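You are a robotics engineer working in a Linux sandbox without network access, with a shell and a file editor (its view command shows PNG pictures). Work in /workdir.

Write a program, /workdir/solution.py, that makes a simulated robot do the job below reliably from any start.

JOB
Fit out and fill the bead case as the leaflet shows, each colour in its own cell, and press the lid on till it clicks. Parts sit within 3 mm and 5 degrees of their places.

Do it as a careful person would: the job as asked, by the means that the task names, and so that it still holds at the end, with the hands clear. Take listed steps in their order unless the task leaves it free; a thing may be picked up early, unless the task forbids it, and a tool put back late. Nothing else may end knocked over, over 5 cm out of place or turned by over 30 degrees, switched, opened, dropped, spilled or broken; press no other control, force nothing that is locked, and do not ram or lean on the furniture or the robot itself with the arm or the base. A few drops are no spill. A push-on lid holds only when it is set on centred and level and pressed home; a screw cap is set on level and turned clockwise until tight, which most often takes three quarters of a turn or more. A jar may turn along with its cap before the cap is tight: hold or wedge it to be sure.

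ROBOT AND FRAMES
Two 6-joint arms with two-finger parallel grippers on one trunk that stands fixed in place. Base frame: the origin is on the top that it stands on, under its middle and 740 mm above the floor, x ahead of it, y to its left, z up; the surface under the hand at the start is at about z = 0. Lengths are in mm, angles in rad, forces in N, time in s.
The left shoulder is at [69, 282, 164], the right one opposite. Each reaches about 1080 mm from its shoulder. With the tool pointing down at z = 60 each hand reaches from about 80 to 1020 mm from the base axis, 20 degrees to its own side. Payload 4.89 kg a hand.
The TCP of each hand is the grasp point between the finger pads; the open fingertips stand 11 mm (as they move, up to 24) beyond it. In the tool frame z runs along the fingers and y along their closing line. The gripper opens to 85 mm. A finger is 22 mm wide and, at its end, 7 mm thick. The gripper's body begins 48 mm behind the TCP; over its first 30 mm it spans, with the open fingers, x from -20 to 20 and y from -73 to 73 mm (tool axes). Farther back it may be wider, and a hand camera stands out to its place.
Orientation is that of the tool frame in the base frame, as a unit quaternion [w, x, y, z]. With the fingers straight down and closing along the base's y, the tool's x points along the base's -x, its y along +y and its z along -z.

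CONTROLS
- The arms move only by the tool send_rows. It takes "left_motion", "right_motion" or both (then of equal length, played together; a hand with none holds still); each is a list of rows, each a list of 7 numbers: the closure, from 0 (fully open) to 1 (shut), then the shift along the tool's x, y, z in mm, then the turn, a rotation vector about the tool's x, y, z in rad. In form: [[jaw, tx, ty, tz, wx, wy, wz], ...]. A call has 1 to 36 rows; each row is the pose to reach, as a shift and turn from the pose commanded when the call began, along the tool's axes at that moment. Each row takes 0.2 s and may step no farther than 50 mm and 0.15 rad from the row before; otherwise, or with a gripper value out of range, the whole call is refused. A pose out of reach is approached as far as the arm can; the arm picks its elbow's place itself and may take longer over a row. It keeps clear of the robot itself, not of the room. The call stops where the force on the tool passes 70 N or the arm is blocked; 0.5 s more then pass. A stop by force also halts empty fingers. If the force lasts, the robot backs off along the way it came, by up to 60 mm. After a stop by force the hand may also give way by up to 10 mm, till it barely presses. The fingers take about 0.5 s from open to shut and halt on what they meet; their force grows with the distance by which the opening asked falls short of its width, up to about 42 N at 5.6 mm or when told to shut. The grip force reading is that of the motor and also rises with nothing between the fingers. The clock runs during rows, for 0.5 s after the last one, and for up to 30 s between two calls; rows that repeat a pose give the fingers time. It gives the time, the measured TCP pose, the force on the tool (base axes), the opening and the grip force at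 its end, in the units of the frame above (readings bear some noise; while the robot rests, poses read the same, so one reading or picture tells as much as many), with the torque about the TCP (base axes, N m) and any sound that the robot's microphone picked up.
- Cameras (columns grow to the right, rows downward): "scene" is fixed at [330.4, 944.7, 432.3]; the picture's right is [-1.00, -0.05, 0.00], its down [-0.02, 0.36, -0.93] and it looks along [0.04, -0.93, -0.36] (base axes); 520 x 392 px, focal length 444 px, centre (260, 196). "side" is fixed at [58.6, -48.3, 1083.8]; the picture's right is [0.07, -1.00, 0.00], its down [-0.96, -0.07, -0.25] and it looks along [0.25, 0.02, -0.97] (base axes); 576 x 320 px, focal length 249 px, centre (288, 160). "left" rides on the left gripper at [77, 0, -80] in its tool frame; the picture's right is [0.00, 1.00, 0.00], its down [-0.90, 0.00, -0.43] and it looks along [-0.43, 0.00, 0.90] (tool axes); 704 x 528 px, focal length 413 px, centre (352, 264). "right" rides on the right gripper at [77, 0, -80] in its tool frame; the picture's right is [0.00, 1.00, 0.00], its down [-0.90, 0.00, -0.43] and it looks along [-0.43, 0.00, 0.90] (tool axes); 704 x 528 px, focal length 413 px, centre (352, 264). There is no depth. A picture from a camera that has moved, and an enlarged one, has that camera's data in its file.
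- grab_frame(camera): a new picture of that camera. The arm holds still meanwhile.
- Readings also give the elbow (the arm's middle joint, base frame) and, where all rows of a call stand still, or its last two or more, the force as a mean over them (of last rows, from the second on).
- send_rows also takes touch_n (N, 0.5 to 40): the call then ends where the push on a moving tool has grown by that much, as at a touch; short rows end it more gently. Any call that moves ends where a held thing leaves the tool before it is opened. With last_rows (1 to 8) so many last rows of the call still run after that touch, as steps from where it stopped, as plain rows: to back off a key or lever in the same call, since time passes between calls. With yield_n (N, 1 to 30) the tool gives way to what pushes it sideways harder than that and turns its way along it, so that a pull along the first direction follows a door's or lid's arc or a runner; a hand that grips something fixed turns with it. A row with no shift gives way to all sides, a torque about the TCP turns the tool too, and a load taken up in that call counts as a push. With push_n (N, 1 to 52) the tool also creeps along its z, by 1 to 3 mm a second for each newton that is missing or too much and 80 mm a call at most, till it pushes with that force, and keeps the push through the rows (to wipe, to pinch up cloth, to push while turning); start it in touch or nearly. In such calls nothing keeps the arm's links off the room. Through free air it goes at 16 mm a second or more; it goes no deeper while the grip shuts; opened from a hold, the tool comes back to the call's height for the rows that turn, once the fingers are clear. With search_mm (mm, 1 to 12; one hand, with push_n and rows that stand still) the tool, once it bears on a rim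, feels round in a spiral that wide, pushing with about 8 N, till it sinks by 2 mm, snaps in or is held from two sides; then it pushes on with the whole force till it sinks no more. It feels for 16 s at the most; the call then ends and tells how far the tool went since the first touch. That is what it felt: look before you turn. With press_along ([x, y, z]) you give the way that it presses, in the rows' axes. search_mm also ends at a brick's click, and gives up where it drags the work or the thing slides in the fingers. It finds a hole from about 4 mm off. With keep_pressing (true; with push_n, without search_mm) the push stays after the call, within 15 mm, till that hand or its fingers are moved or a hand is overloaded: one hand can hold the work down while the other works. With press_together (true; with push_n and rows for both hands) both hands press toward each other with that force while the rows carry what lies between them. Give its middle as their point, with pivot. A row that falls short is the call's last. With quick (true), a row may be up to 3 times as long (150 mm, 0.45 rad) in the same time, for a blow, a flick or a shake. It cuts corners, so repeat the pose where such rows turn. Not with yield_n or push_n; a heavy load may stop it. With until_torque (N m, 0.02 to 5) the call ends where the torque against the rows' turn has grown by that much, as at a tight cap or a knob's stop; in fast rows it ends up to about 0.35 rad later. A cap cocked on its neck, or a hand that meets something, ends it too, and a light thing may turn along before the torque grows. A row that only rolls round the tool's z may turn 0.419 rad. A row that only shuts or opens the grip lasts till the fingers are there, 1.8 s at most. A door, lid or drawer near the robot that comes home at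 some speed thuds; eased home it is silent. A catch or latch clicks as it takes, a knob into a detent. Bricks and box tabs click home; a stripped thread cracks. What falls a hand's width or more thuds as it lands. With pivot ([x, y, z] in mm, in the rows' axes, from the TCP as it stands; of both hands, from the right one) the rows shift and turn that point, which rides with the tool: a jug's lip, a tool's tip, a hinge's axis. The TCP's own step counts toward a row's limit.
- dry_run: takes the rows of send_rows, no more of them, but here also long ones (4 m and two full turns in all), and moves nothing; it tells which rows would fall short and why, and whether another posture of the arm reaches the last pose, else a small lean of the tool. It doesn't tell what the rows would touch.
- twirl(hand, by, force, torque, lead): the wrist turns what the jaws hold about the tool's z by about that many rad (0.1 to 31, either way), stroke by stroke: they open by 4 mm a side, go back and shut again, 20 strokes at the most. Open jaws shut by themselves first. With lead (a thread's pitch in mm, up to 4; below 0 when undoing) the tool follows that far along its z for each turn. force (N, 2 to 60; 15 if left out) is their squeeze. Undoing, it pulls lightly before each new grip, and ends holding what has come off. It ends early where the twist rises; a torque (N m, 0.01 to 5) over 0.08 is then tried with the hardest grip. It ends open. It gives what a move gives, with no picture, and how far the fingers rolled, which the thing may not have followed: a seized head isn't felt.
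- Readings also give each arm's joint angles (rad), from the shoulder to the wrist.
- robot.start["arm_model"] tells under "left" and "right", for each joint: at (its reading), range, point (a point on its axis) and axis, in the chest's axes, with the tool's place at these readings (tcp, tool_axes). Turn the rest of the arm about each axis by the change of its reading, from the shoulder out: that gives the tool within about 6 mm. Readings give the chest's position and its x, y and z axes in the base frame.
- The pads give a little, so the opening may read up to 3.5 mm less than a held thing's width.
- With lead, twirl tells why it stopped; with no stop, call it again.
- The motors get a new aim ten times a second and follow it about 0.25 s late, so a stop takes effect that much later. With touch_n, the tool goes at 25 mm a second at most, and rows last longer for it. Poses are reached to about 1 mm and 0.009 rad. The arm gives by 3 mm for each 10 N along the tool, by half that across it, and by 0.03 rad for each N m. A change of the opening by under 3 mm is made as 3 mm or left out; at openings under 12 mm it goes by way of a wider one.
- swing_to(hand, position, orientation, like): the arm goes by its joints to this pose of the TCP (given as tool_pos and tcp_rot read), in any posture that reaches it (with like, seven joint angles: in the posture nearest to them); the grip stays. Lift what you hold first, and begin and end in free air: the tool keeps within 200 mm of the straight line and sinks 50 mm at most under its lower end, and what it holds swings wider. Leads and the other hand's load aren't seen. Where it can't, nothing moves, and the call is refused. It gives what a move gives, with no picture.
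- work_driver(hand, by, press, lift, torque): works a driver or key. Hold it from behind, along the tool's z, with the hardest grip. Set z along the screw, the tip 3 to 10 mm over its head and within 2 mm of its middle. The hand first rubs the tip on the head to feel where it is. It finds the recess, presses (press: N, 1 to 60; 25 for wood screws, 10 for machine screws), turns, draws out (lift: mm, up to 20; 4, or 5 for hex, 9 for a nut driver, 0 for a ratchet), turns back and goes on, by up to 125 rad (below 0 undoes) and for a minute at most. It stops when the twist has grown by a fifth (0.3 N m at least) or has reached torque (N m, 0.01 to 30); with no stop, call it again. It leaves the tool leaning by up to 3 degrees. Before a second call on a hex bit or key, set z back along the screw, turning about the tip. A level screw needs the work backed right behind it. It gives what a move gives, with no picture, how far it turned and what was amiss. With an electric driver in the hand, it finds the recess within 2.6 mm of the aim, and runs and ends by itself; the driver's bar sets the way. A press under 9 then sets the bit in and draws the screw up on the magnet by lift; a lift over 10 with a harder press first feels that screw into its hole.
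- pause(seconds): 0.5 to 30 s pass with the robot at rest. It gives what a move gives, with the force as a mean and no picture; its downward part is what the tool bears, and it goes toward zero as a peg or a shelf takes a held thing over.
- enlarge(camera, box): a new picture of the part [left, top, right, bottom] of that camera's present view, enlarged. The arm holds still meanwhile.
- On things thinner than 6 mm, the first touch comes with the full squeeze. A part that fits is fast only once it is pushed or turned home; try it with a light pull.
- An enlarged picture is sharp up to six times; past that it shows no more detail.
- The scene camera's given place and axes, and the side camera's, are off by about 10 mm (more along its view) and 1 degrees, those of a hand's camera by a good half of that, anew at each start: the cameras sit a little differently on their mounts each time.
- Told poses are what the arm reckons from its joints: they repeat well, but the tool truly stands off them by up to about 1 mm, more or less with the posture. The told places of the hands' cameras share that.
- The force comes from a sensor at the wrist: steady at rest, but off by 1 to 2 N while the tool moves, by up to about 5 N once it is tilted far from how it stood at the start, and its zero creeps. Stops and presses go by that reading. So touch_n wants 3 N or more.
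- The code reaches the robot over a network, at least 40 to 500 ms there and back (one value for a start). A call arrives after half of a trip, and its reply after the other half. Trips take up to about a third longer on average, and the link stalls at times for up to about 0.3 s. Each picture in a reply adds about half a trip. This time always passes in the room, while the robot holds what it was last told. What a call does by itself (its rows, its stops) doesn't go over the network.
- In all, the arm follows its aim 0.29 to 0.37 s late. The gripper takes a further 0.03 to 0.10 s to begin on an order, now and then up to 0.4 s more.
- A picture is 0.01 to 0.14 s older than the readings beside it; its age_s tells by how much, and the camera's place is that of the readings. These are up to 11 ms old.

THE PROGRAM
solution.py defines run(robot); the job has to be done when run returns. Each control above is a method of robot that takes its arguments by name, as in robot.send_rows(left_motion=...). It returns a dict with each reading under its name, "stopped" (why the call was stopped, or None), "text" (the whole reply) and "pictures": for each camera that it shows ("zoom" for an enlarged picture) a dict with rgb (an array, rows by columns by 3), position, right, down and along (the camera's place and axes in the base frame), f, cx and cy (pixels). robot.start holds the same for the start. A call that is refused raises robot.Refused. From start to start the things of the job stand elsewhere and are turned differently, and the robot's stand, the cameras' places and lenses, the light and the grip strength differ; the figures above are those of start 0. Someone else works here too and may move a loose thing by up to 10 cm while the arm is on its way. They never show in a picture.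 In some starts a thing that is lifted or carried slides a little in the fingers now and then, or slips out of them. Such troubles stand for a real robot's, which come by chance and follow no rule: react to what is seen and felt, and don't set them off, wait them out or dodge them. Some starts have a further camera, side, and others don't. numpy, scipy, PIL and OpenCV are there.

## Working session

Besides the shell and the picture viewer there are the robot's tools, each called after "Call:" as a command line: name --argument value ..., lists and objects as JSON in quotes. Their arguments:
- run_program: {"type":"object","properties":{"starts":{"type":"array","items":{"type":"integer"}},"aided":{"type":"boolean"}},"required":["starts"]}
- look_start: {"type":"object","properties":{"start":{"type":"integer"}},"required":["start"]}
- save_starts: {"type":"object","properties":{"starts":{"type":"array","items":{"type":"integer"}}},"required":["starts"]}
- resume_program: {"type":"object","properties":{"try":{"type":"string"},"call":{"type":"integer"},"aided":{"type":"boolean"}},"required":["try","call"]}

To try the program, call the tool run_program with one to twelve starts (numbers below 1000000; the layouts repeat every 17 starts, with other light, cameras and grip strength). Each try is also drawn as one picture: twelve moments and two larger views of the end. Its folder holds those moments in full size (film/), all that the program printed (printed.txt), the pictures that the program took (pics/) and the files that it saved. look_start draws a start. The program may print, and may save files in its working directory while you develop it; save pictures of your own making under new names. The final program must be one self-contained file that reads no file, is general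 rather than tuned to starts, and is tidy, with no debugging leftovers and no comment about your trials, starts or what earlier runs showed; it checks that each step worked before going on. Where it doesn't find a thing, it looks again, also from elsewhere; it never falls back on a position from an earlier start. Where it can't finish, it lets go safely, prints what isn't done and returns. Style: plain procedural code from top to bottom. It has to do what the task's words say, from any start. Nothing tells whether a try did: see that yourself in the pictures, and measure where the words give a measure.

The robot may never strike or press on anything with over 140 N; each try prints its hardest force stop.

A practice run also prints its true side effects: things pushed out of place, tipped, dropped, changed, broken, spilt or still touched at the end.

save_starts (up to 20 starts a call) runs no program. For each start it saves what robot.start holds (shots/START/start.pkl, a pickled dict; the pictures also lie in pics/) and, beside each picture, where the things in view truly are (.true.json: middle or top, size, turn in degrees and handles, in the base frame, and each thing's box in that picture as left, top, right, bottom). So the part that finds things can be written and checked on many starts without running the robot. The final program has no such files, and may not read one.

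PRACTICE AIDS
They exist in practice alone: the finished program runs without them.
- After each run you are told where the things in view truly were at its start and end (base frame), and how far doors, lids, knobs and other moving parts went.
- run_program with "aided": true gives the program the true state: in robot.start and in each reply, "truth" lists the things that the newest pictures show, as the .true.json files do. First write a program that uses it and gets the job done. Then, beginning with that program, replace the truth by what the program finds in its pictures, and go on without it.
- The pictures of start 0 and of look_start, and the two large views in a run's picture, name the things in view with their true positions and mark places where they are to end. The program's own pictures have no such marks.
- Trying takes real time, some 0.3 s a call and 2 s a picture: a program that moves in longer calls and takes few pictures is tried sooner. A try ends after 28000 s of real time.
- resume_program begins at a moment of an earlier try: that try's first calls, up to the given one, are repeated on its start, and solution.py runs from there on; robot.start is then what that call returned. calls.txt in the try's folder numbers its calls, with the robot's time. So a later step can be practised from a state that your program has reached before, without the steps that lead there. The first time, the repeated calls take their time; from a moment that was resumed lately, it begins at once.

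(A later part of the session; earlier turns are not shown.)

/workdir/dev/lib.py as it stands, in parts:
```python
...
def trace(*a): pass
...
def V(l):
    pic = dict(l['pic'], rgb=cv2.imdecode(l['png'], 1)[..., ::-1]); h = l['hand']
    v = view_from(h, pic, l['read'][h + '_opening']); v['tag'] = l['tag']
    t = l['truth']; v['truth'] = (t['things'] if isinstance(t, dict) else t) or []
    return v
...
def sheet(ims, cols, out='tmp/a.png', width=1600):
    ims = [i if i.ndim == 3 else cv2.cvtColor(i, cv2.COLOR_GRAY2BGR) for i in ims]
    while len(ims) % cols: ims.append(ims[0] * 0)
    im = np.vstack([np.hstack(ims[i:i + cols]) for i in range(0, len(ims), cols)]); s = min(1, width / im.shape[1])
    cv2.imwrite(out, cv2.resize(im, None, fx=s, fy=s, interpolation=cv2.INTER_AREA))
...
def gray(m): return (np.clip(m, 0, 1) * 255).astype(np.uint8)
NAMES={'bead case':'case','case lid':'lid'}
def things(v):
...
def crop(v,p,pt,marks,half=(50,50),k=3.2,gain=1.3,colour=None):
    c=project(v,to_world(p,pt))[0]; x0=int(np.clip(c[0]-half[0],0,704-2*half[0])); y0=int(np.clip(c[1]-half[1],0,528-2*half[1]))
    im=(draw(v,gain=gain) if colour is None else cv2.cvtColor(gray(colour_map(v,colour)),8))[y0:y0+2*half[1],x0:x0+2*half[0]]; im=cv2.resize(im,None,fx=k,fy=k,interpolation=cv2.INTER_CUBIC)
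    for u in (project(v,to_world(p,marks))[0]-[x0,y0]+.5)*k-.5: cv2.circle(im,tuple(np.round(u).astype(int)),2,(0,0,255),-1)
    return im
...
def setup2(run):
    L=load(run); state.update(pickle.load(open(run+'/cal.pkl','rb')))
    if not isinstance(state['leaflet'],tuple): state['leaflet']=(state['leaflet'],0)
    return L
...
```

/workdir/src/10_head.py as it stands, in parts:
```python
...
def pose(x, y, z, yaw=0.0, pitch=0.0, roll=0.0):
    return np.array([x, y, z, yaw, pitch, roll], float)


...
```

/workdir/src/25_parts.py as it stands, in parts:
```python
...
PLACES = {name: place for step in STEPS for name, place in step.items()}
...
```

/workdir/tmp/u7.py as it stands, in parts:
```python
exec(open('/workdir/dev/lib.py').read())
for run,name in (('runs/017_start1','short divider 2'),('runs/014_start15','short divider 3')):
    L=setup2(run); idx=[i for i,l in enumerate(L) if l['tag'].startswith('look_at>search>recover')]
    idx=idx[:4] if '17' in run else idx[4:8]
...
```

```bash
cd /workdir; cat > dev/ev.sh <<'E'
#!/bin/bash
# dev/ev.sh run [from-pattern] [count]
f=/workdir/runs/$1/trace.txt; n=1; [ -n "$2" ] && n=$(grep -n -- "$2" $f | head -1 | cut -d: -f1)
sed -n "$n,\$p" $f | grep -a "^==\|SITS\|JAM\|DRY\|^grasp\|LOST\|SEARCH\|FOUND\|^fallen\|MEET\|RESULT\|passed its\|Trace\|^MISS\|^DRAG\|^in hand.*XX" | sed 's/divider/d/; s/, 0\.0/, 0/g; s/, -0\.0/, 0/g' | cut -c1-${W:-135} | head -${3:-80}
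E
chmod +x dev/ev.sh; dev/ev.sh 018_start3 "== long"; echo; dev/ev.sh 018_start6 "== long" 130
```

```text
== long d 1
grasp long d 1 left put in 24 [442.7, 243.9, 42.8, -113.9, 0, 0]
LOST long d 1 [431.4, 219.3, 125.3, -112.0, 0, 0]
SEARCH long d 1 [428.0, 210.9, 101.4, 68.0, 0, 0]
fallen long d 1 0.94 [439.7, 236.2, 18.8, 65.5, 0.1, -1.0]
fallen long d 1 0.95 [439.2, 236.0, 18.9, 65.4, 0, 0.1]
FOUND long d 1 [439.2, 236.1, 19.0, 65.4, 0, 0] | true [-0.2, 0.2, 0] yaw -0.4 tilt 0
grasp long d 1 left put in 24 [443.0, 244.3, 42.8, -114.6, 0, 0]
SITS long d 1 [-0.4, -0.5, 0.5, 0.1, -0.1, 0] 0.86 | true [-0.1, -0.3, 0] yaw 0.0 tilt 0
RESULT long d 1 True
== long d 2
grasp long d 2 left put in 24 [412.4, 257.2, 42.8, -113.8, 0, 0]
LOST long d 2 [397.2, 116.2, 127.1, -104.5, 0, 0]
SEARCH long d 2 [395.0, 107.4, 103.2, 75.5, 0, 0]
fallen long d 2 0.89 [394.4, 157.5, 23.3, 71.7, -5.2, 5.8]
fallen long d 2 0.94 [395.1, 154.2, 22.9, 71.7, -5.2, -0.9]
FOUND long d 2 [395.1, 154.2, 22.9, 71.7, -5.2, -0.9] | true [0.7, 0.3, 0.1] yaw 0.3 tilt 5
grasp long d 2 left put in 24 [396.9, 160.8, 47.4, -108.3, 5.2, 0.9]
SITS long d 2 [-0.8, -0.1, 0.4, 0.2, -0.1, 0] 0.85 | true [-0.5, 0.4, 0] yaw 0.0 tilt 0
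RESULT long d 2 True
== short d 1
grasp short d 1 left put in 24 [388.2, 284.1, 42.8, 66.0, 0, 0]
LOST short d 1 [378.1, 225.6, 125.5, 53.8, 0, 0]
SEARCH short d 1 [365.4, 208.3, 101.7, -126.2, 0, 0]
fallen short d 1 0.78 [380.0, 265.8, 19.3, 65.8, -0.1, -0.3]
fallen short d 1 0.81 [380.8, 266.1, 19.0, 65.7, 0, -3.0]
FOUND short d 1 [380.1, 266.4, 19.0, -114.3, 0, 0] | true [1.7, -0.5, 0] yaw 0.3 tilt 0
grasp short d 1 left put in 24 [389.0, 286.0, 42.8, 65.7, 0, 0]
SITS short d 1 [-0.2, 0.3, 0.3, -0.3, 0, 0] 0.75 | true [0.7, 0.7, 0] yaw -1.0 tilt 0
RESULT short d 1 True
== short d 2
grasp short d 2 left put in 24 [358.2, 297.3, 42.8, 66.0, 0, 0]
LOST short d 2 [349.6, 181.5, 126.3, 39.5, 0, 0]
SEARCH short d 2 [333.0, 167.8, 102.5, -140.5, 0, 0]
fallen short d 2 0.85 [345.5, 203.0, 10.6, 34.5, -8.5, 95.5]
fallen short d 2 0.8 [345.8, 203.0, 10.8, 34.5, -8.4, 96.2]
FOUND short d 2 [345.8, 203.0, 10.8, 34.5, -8.4, -83.8] | true [-1.2, -0.4, -0.8] yaw 0.5 tilt 95
grasp short d 2 left hand over 44 [321.6, 183.5, 28.8, 34.5, -8.4, 6.2]
MEET [300.0, 150.0, 92.0, 180.0, 0, -45.0] [328.0, 165.9, 107.9, 180.0, 0, 45.0] [277.0, 133.1, 108.9, 0, 0, 45.0]
JAM short d 2 False
JAM short d 2 False
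JAM short d 2 False
JAM short d 2 False
JAM short d 2 False
JAM short d 2 False
JAM short d 2 False
JAM short d 2 False

== long d 1
grasp long d 1 left put in 24 [441.3, 302.7, 42.8, -105.8, 0, 0]
JAM long d 1 True
LOST long d 1 [362.6, 123.6, 103.9, -88.7, 0, -0.2]
SEARCH long d 1 [362.7, 114.6, 80.1, 91.3, 0, 0.2]
fallen long d 1 0.83 [364.0, 119.6, 37.4, 57.9, -20.5, -87.5]
fallen long d 1 0.88 [364.0, 119.6, 36.8, 57.7, -20.4, -89.0]
FOUND long d 1 [364.0, 119.6, 36.8, 57.7, -20.4, -89.0] | true [0.9, -0.7, 0.2] yaw 0.3 tilt 89
grasp long d 1 left hand over 44 [341.0, 82.6, 39.1, 57.7, -20.4, 1.0]
MEET [300.0, -50.0, 92.0, 205.0, 0, -45.0] [331.1, -22.0, 104.2, -155.0, 0, 45.0] [299.0, -69.1, 108.9, 25.0, 0, 45.0]
SITS long d 1 [-1.6, 0, 0.1, 0, -0.1, 0] 0.84 | true [-0.4, 0.6, 0] yaw 0.0 tilt 0
RESULT long d 1 True
== long d 2
grasp long d 2 left put in 24 [409.7, 312.1, 42.8, -105.8, 0, 0]
LOST long d 2 [329.1, 154.5, 127.8, -92.3, 0, 0]
SEARCH long d 2 [328.7, 145.5, 104.0, 87.7, 0, 0]
fallen long d 2 0.94 [349.8, 211.0, 46.1, 89.9, 10.5, 88.5]
fallen long d 2 0.93 [349.8, 211.2, 45.6, 89.9, 10.6, -91.4]
FOUND long d 2 [349.8, 211.2, 45.6, 89.9, 10.6, 88.6] | true [-0.2, -1.2, 0.4] yaw 0.1 tilt 88
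grasp long d 2 left hand over 44 [349.3, 143.6, 75.8, -90.1, -10.6, 1.4]
MEET [200.0, -50.0, 92.0, 25.0, 0, 45.0] [129.6, -69.3, 104.2, -155.0, 0, 45.0] [199.0, -69.1, 108.9, 25.0, 0, 45.0]
SITS long d 2 [-0.8, 0.5, -0.4, 0.1, 0.1, 0] 0.9 | true [-0.2, 0.6, 0] yaw 0.0 tilt 0
RESULT long d 2 True
== short d 1
grasp short d 1 left put in 24 [385.5, 334.7, 42.8, 74.1, 0, 0]
LOST short d 1 [385.4, 334.9, 124.8, 74.1, 0, 0]
SEARCH short d 1 [379.2, 312.8, 101.0, 74.1, 0, 0]
fallen short d 1 0.73 [376.7, 313.8, 19.4, 74.0, -0.1, 2.0]
fallen short d 1 0.78 [377.1, 313.8, 19.0, 73.8, -0.1, 1.0]
FOUND short d 1 [377.4, 313.7, 19.0, -106.2, 0, 0] | true [-0.5, 0.5, 0] yaw 0.2 tilt 0
grasp short d 1 left put in 24 [370.9, 291.6, 42.8, -106.2, 0, 0]
SITS short d 1 [1.1, -0.2, -0.6, 0.4, 0, 0] 0.67 | true [-0.0, -0.4, 0] yaw 1.0 tilt 0
RESULT short d 1 True
== short d 2
grasp short d 2 left put in 24 [338.1, 300.8, 42.8, -106.3, 0, 0]
LOST short d 2 [341.4, 255.3, 125.6, -84.7, 0, 0]
SEARCH short d 2 [339.3, 278.2, 101.8, -84.7, 0, 0]
fallen short d 2 0.94 [328.5, 312.3, 14.1, 76.5, 0, -90.9]
fallen short d 2 0.87 [328.3, 312.2, 14.1, 76.8, -0.3, -91.0]
FOUND short d 2 [328.5, 312.2, 13.5, 76.6, 0, -90.0] | true [0.1, -1.5, 0.5] yaw 0.4 tilt 90
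RESULT short d 2 False
== short d 3
grasp short d 3 left put in 24 [307.5, 309.6, 42.8, -106.3, 0, 0]
LOST short d 3 [320.1, 234.9, 125.9, -77.5, 0, 0]
SEARCH short d 3 [315.1, 257.4, 102.1, -77.5, 0, 0]
fallen short d 3 0.94 [276.3, 289.2, 7.9, 77.4, 0, 64.5]
fallen short d 3 0.9 [276.2, 289.4, 7.8, 77.4, -0.1, 64.7]
FOUND short d 3 [276.2, 289.4, 7.8, 77.4, -0.1, -115.3] | true [0.7, -0.6, 0.2] yaw -0.4 tilt 114
RESULT short d 3 False
== orange pot
grasp orange pot left put in 52 [480.8, 98.2, 56.7, -29.8, 0, 0]
LOST orange pot [480.4, 98.2, 142.7, -29.8, 0, 0]
SEARCH orange pot [480.4, 98.2, 107.0, 0.2, 0, 0]
fallen orange pot 1.0 [480.0, 98.1, 21.2, 1.2, 0.5, 0.8]
fallen orange pot 1.0 [480.2, 98.1, 20.9, 1.3, -0.2, 0.6]
FOUND orange pot [480.2, 97.9, 21.0, 0, 0, 0] | true [0.8, 0.1, 0] yaw 26.0 tilt 0
grasp orange pot left put in 52 [480.2, 97.9, 56.7, -30.0, 0, 0]
SITS orange pot [0.9, -4.0, -0.3, 0, 0, 0] 1.0 | true [-0.1, -3.5, 0] yaw 56.0 tilt 0
SITS orange pot [0.9, -0.9, -0.2, 0, 0, 0] 0.95 | true [-0.0, -0.5, 0] yaw 56.0 tilt 0
RESULT orange pot True
== yellow pot
grasp yellow pot right put in 52 [275.1, -107.1, 56.7, 30.2, 0, 0]
LOST yellow pot [275.4, -107.0, 142.7, 30.2, 0, 0]
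SEARCH yellow pot [275.4, -107.0, 107.0, 0.2, 0, 0]
fallen yellow pot 1.0 [283.6, -111.7, 20.5, 1.1, -2.0, 0.3]
fallen yellow pot 1.0 [283.6, -111.7, 21.0, -0.5, -1.6, 0.5]
FOUND yellow pot [283.2, -111.8, 21.0, 0, 0, 0] | true [0.8, -1.2, 0] yaw -4.0 tilt 0
grasp yellow pot right put in 52 [283.2, -111.8, 56.7, 30.0, 0, 0]
SITS yellow pot [0.7, -4.6, 0.2, 0, 0, 0] 0.98 | true [0.9, -4.1, 0] yaw -33.0 tilt 0
SITS yellow pot [0.8, -1.5, 0, 0, 0, 0] 0.93 | true [1.0, -0.1, 0] yaw -34.0 tilt 0
RESULT yellow pot True
== teal pot
grasp teal pot left set down 52 [191.8, 312.0, 46.5, 135.1, -20.0, 0]
LOST teal pot [180.9, 176.6, 85.5, 105.0, -20.0, 0]
SEARCH teal pot [180.0, 180.0, 60.0, -30.0, 0, 0]
fallen teal pot 0.66 [154.1, 248.6, 18.9, -39.0, 85.3, -148.3]
fallen teal pot 0.62 [144.3, 276.4, 15.6, -15.0, 80.7, 54.6]
FOUND teal pot [154.5, 249.6, 17.0, 111.3, 90.0, 0] | true [-0.8, -0.3, 0] yaw 80.7 tilt 88
RESULT teal pot False
== clip box
grasp clip box left put in 42 [158.1, 65.4, 53.8, -43.8, 0, 0]
LOST clip box [282.4, 71.7, 139.8, -88.0, 0, 0]
SEARCH clip box [282.4, 71.7, 106.0, 92.0, 0, 0]
fallen clip box 0.8 [280.7, 86.9, 48.4, 92.1, -18.0, 1.3]
fallen clip box 0.74 [280.5, 87.0, 48.3, 92.0, -17.9, 1.8]
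FOUND clip box [280.5, 87.0, 48.3, 92.0, -17.9, -178.2] | true [-0.1, -1.5, 0.7] yaw 0.0 tilt 18
RESULT clip box False
== lid
grasp lid right put in 40 [394.2, -251.2, 46.0, 95.1, 0, 0]
LOST lid [394.7, -250.5, 150.6, 95.2, 0, 0]
SEARCH lid [394.7, -250.5, 123.6, 95.2, 0, 0]
fallen lid 0.89 [394.0, -250.9, 18.9, 95.4, -0.3, -0.8]
fallen lid 0.87 [394.1, -251.1, 19.0, 95.4, -0.5, -1.3]
FOUND lid [393.9, -251.1, 19.0, 95.5, 0, 0] | true [-1.0, -0.1, 0] yaw -0.5 tilt 0
grasp lid right put in 40 [393.9, -251.1, 46.0, 95.5, 0, 0]
JAM lid True
JAM lid True
JAM lid True
LOST lid [272.2, 115.4, 109.0, 89.0, 0, 0]
SEARCH lid [272.2, 115.4, 82.0, 89.0, 0, 0]
fallen lid 0.79 [387.6, 180.5, 50.5, 111.4, -4.5, 17.6]
fallen lid 0.75 [387.1, 179.5, 50.6, 111.4, -4.6, 19.0]
FOUND lid [387.1, 179.5, 50.6, 111.4, -4.6, 19.0] | true [0.1, -1.0, 0.4] yaw 0.6 tilt 20
grasp lid left put in 40 [396.0, 180.8, 76.0, -68.6, 4.6, -19.0]
SITS lid [0.0, -0.9, 0, -0.2, 0, 0] 0.83 | true [-0.0, -0.5, 0] yaw 0.0 tilt 0
RESULT lid True
```

```bash
cd /workdir; f=runs/018_start3/trace.txt; n=$(grep -n "^MEET" $f | head -1 | cut -d: -f1); sed -n "$((n-6)),+30p" $f | cut -c1-135 | sed 's/, 0\.0/, 0/g'; grep "^in hand\|^lowered" $f | tail -14 | cut -c1-130;  echo; f=runs/018_start6/trace.txt; grep -n "^case" $f | awk -F'[][,]' '{if ($2>2||$2<-2||$3>2||$3<-2||$NF<0.6) print}' ; n=$(grep -n "^grasp lid" $f | head -2 | tail -1| cut -d: -f1); sed -n "$((n+8)),+42p" $f | cut -c1-175 | sed 's/, 0\.0/, 0/g; s/err \[[^]]*\] //' | grep -v "^  pic"
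```

```text
    634.3 l [319.6, 179.8, 52.4, 34.5, -8.4, 6.2] err [0.2, -0.2, -0.1] F [0.5, -0.6, 0.3] op 43.6 0.0
    637.5 l [321.2, 184.6, 24.9, 34.5, -8.4, 6.2] err [0.3, -0.1, 1.1] F [0.2, -0.3, 1.2] op 43.6 0.0 stopped in row 10 (left hand): th
    638.6 l [321.1, 184.0, 28.2, 34.5, -8.4, 6.2] err [-0.4, -0.6, -0.3] F [-0.1, 0.1, 0.2] op 43.6 0.0
    640.4 l [321.1, 184.0, 28.2, 34.5, -8.4, 6.2] err [-0.4, -0.5, -0.3] F [0.3, -0.8, 0.6] op 30.0 32.0
    641.7 l [321.1, 184.0, 40.2, 34.5, -8.4, 6.2] err [0.5, -0.1, -0.1] F [-0.2, -0.9, -0.2] op 30.0 31.4
    643.5 l [321.1, 184.0, 90.0, 34.5, -8.4, 6.2] err [-0.2, -0.6, 0.3] F [-0.2, -0.1, -0.6] op 30.0 31.8
MEET [300.0, 150.0, 92.0, 180.0, 0, -45.0] [328.0, 165.9, 107.9, 180.0, -0.0, 45.0] [277.0, 133.1, 108.9, -0.0, 0, 45.0]
    649.1 l [326.7, 169.4, 104.5, 152.0, -1.6, 37.5] err [-0.1, -0.2, 0.4] F [1.8, 3.1, -0.1] op 30.0 31.8
    651.2 l [328.0, 165.9, 107.9, 180.0, 0, 45.0] err [0.1, -0.3, -0.0] F [3.1, 4.8, 0.4] op 30.0 32.5
    652.6 l [328.0, 165.9, 107.9, 180.0, 0, 45.0] err [0.1, -0.3, -0.0] F [3.1, 4.8, 0.5] op 30.0 31.7
    657.8 r [277.0, 48.3, 193.7, -0.0, 0, 45.0] err [-1.3, 0.2, -1.4] F [-1.9, -0.5, 0.2] op 24.1 0.1
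    659.5 r [277.0, 108.4, 133.6, -0.0, 0, 45.0] err [-1.4, -0.6, -1.8] F [-1.8, -0.9, 0.1] op 24.1 0.0
    660.9 r [277.0, 108.4, 133.6, -0.0, 0, 45.0] err [0.5, 0.5, 0.5] F [-2.1, -0.6, -0.1] op 24.1 0.0
    662.2 r [277.0, 108.4, 133.6, -0.0, 0, 45.0] err [-0.2, -0.6, 0.4] F [-1.9, -0.2, -0.2] op 24.1 0.2
    664.6 r [277.0, 133.1, 108.9, -0.0, 0, 45.0] err [-0.6, -0.7, 0.2] F [-2.1, -0.3, 0.4] op 24.1 0.0
    666.3 r [277.0, 133.1, 108.9, -0.0, 0, 45.0] err [-0.7, -0.5, 0.5] F [-2.4, 1.1, 1.8] op 3.2 26.7
    668.1 l [328.0, 165.9, 107.9, 180.0, 0, 45.0] err [0.0, 0.2, -0.5] F [3.4, 4.8, 0.4] op 46.0 0.1
    670.0 l [328.0, 183.6, 125.6, 180.0, 0, 45.0] err [-0.6, -0.5, 0] F [3.4, 4.3, 0.6] op 46.0 0.0
    671.8 l [328.0, 264.9, 206.9, 180.0, 0, 45.0] err [0.0, -0.6, 0.1] F [3.6, 4.4, 0.1] op 46.0 0.0
    677.4 l [379.1, 417.6, 301.4, 52.3, 0, 13.1] err [0.1, 0, -0.1] F [-0.3, -0.8, -0.7] op 46.0 0.1
    680.3 l [400.0, 480.0, 340.0, 0, 0, 0] err [0.5, -0.5, -0.3] F [0.9, -0.1, -0.2] op 46.0 0.1
    683.1 r [291.2, -16.6, 103.8, -6.4, 0, 0] err [0.1, -0.6, 0.9] F [-0.8, 0.1, -0.3] op 2.9 26.1
  pic 83 line_up>put_in right
in hand [0.9, 0.4, 0.5] [-0.2, -0.0, 0] 0.52 | true [-0.9, 0.1, -0.8] yaw 0.3 tilt 179
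case [0.7, 0.1, 0, 0.2, 0, 0] 0.98
    685.0 r [310.8, -19.3, 99.8, -6.0, -0.0, -0.0] err [0.4, 0.2, 0.4] F [-1.1, 0.2, -0.6] op 2.9 26.9
    688.4 r [310.8, -19.3, 40.3, -6.0, -0.0, -0.0] err [0.5, 0.1, 18.2] F [-1.1, -0.5, 1.4] op 2.9 27.3 stopped in row 14 (right hand):
lowered 15.67
JAM short divider 2 False
    690.4 r [310.8, -19.3, 99.8, -6.0, -0.0, -0.0] err [0.4, -0.6, -0.2] F [-0.6, 0.2, -0.8] op 2.9 27.1
    692.0 r [291.9, -16.7, 103.8, -6.2, 0, 0] err [0.6, -0.2, -0.4] F [0.0, -0.3, -0.4] op 2.9 27.0
in hand [0.6, 0.4, 0.6] [-0.2, -0.9, 0.0] 0.62 | true [-0.7, 0.6, -0.5] yaw -0.2 tilt 179
lowered 15.37
in hand [0.1, -0.4, -0.2] [0.3, -0.1, 0.0] 0.45 | true [0.6, 0.8, -0.7] yaw -0.0 tilt 179
lowered 15.86
in hand [0.0, -0.4, -0.2] [0.3, -0.1, 0.0] 0.45 | true [0.7, 0.2, -0.9] yaw -0.2 tilt 179
lowered 15.96
in hand [1.0, 0.4, 0.2] [-0.2, 0.0, 0.0] 0.54 | true [-1.4, 0.5, -1.0] yaw 0.1 tilt 179
lowered 15.27
in hand [0.9, 0.4, 0.6] [-0.2, -0.1, 0.0] 0.62 | true [-1.4, 0.4, -0.8] yaw -0.4 tilt 179
lowered 15.47
in hand [1.1, 0.5, 0.4] [-0.4, 0.0, 0.0] 0.43 | true [-1.5, 0.0, -1.0] yaw -0.4 tilt 179
lowered 30.56
in hand [-0.7, 0.6, -2.0] [-0.3, 0.9, 0.0] 0.56 | true [-1.7, 0.5, -0.6] yaw -0.4 tilt 179
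lowered 15.06

155:case [0.0, 0.0, 0.0, -0.0, 0.0, 0.0] 0.0
825:case [0.0, 0.0, 0.0, 0.0, 0.0, 0.0] 0.0
839:case [-1.8, 0.4, 0.0, -0.3, 0.0, 0.0] 0.0
853:case [-0.9, -0.1, 0.0, -0.4, 0.0, 0.0] 0.0
867:case [-2.2, 0.7, 0.0, -0.6, 0.0, 0.0] 0.0
880:case [0.6, 3.9, 0.0, 5.5, 0.0, 0.0] 0.12
941:case [-1.8, -4.9, 0.0, -0.2, 0.0, 0.0] 0.72
    1219.0 r [394.1, -250.6, 46.0, 95.3, 0, 0] F [-0.2, -0.2, 1.0] op 39.6 0.0
    1220.5 r [394.1, -250.6, 46.0, 95.3, 0, 0] F [0.4, -0.2, 0.8] op 14.0 39.1
    1221.7 r [394.1, -250.6, 58.0, 95.3, 0, 0] F [0.1, 0.1, -0.4] op 14.0 38.9
    1223.6 r [394.1, -250.6, 148.1, 95.3, 0, 0] F [0.1, -0.2, -0.6] op 14.0 38.7
    1226.9 r [337.3, 53.2, 109.0, 92.1, 0, 0] F [1.0, -2.7, 5.8] op 14.0 38.6
in hand [2.0, 0.9, -2.1] [0.3, -3.2, 0] 0.79 | true [-1.2, 0.9, 0.7] yaw -0.2 tilt 3
case [0.0, 0, 0, 0, 0, 0] 0.0
    1231.2 r [271.2, 70.7, 226.1, 2.1, -15.0, 0] F [0.6, -0.6, -0.5] op 14.0 38.9
    1236.4 r [385.6, 74.9, 226.1, 159.6, -15.0, 0] F [-1.1, 0.4, -0.3] op 14.0 39.1
    1237.9 r [401.9, 75.5, 226.1, 182.1, -15.0, 0] F [-0.9, 0.2, -1.1] op 14.0 39.2
    1243.1 r [362.4, 112.3, 226.1, 24.6, -15.0, 0] F [0.6, -0.1, 0.1] op 14.0 38.9
    1247.1 r [334.1, 138.5, 226.1, -87.9, -15.0, 0] F [0.2, -0.2, 0.4] op 14.0 38.1
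JAM lid True
    1252.7 r [336.7, 69.0, 130.7, 58.8, -2.8, 0] F [0.0, 0.2, 0.7] op 14.0 39.2
    1254.7 r [337.3, 53.2, 109.0, 92.1, 0, 0] F [1.3, 0.4, 2.1] op 14.0 38.6
in hand [2.5, 0.9, -13.0] [0.2, -1.0, 0] 0.69 | true [-4.9, -0.2, -11.0] yaw 0.3 tilt 1
case [-1.8, 0.4, 0, -0.3, 0, 0] 0.0
    1259.0 r [271.2, 70.7, 226.1, 2.1, -15.0, 0] F [0.1, -0.6, -0.1] op 14.0 38.5
    1264.2 r [385.6, 74.9, 226.1, 159.6, -15.0, 0] F [-0.1, -0.3, -0.9] op 14.0 38.7
    1265.7 r [401.9, 75.5, 226.1, 182.1, -15.0, 0] F [0.1, -0.1, -0.6] op 14.0 39.2
    1270.9 r [362.4, 112.3, 226.1, 24.6, -15.0, 0] F [0.2, -0.1, -0.3] op 14.0 39.5
    1274.9 r [334.1, 138.5, 226.1, -87.9, -15.0, 0] F [0.2, -1.0, 0.9] op 14.0 38.9
JAM lid True
    1280.5 r [337.6, 67.8, 130.7, 58.8, -2.8, 0] F [0.4, -0.2, 0.6] op 14.0 38.7
    1282.5 r [338.3, 51.7, 109.0, 92.1, 0, 0] F [1.0, 0.6, 2.9] op 14.0 38.7
in hand [2.2, 0.9, -12.6] [0.3, -1.4, 0] 0.74 | true [-4.5, -0.5, -10.1] yaw 0.3 tilt 1
case [-0.9, -0.1, 0, -0.4, 0, 0] 0.0
    1286.6 r [271.2, 70.7, 226.1, 2.1, -15.0, 0] F [0.4, -0.4, -0.8] op 14.0 38.8
    1291.8 r [385.6, 74.9, 226.1, 159.6, -15.0, 0] F [0.0, 0.5, -0.4] op 14.0 38.4
    1293.3 r [401.9, 75.5, 226.1, 182.1, -15.0, 0] F [-1.0, 0, 0.1] op 14.0 38.8
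    1298.6 r [362.4, 112.3, 226.1, 24.6, -15.0, 0] F [0.5, -0.3, 0.9] op 14.0 38.7
    1302.5 r [334.1, 138.5, 226.1, -87.9, -15.0, 0] F [1.1, 0.1, 0.7] op 14.0 38.9
```

```bash
cd /workdir; cat > tmp/u8.py <<'E'
exec(open('/workdir/dev/lib.py').read())
L=setup2('runs/018_start6'); last=None
for i,l in enumerate(L):
    t=l['truth']; t=(t['things'] if isinstance(t,dict) else t) or []
    c=[x for x in t if x['name']=='bead case']
    if c and (last is None or np.abs(np.subtract(c[0]['centre'],last)).max()>3): last=c[0]['centre']; print(i,l['tag'],last,c[0]['yaw'])
def lastviews(L,name,k=-1):
    groups=[]; 
    for i,l in enumerate(L):
        if l['tag'].startswith('look_at>search') and name not in l['things'] and all(n in l['things'] for n in PLACES if n!=name):
            if groups and groups[-1][-1]==i-1: groups[-1].append(i)
            else: groups.append([i])
    return groups[k]
ims=[]
for run,name,p in (('runs/018_start3','short divider 2',pose(345.8,203,10.8,34.5,-8.4,-83.8)),('runs/018_start6','short divider 2',pose(328.5,312.2,13.5,76.6,0,-90)),('runs/018_start6','short divider 3',pose(276.2,289.4,7.8,77.4,0,-115)),('runs/018_start6','clip box',pose(280.5,87,48.3,92,-17.9,-178)),('runs/018_start6','teal pot',pose(154.5,249.6,17,111,90))):
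    L=setup2(run); g=lastviews(L,name)[-4:]
    for i in g:
        v=V(L[i]); ims.append(crop(v,p,[0,0,0],[[x,0,-9] for x in (-47.2,4)] if 'short' in name else [[0,0,-15]],half=(140,95) if 'clip' not in name else (210,142),k=1.42 if 'clip' not in name else 0.947)[:268,:397])
sheet(ims,4)
E
python3 tmp/u8.py
```

```text
0 look_from>survey>learn_the_table [346.0, 95.0, 26.0] -89.0
24 look_at>search>recover>put_in [337.0, 73.0, 26.0] -88.0
160 line_up>put_in [323.0, 129.0, 26.0] -96.0
164 line_up>put_in [308.0, 128.0, 26.0] -94.0
176 line_up>put_in [276.0, 132.0, 26.0] -90.0
190 line_up>put_in [272.0, 133.0, 26.0] -91.0
192 check>put_in [270.0, 129.0, 26.0] -92.0
```

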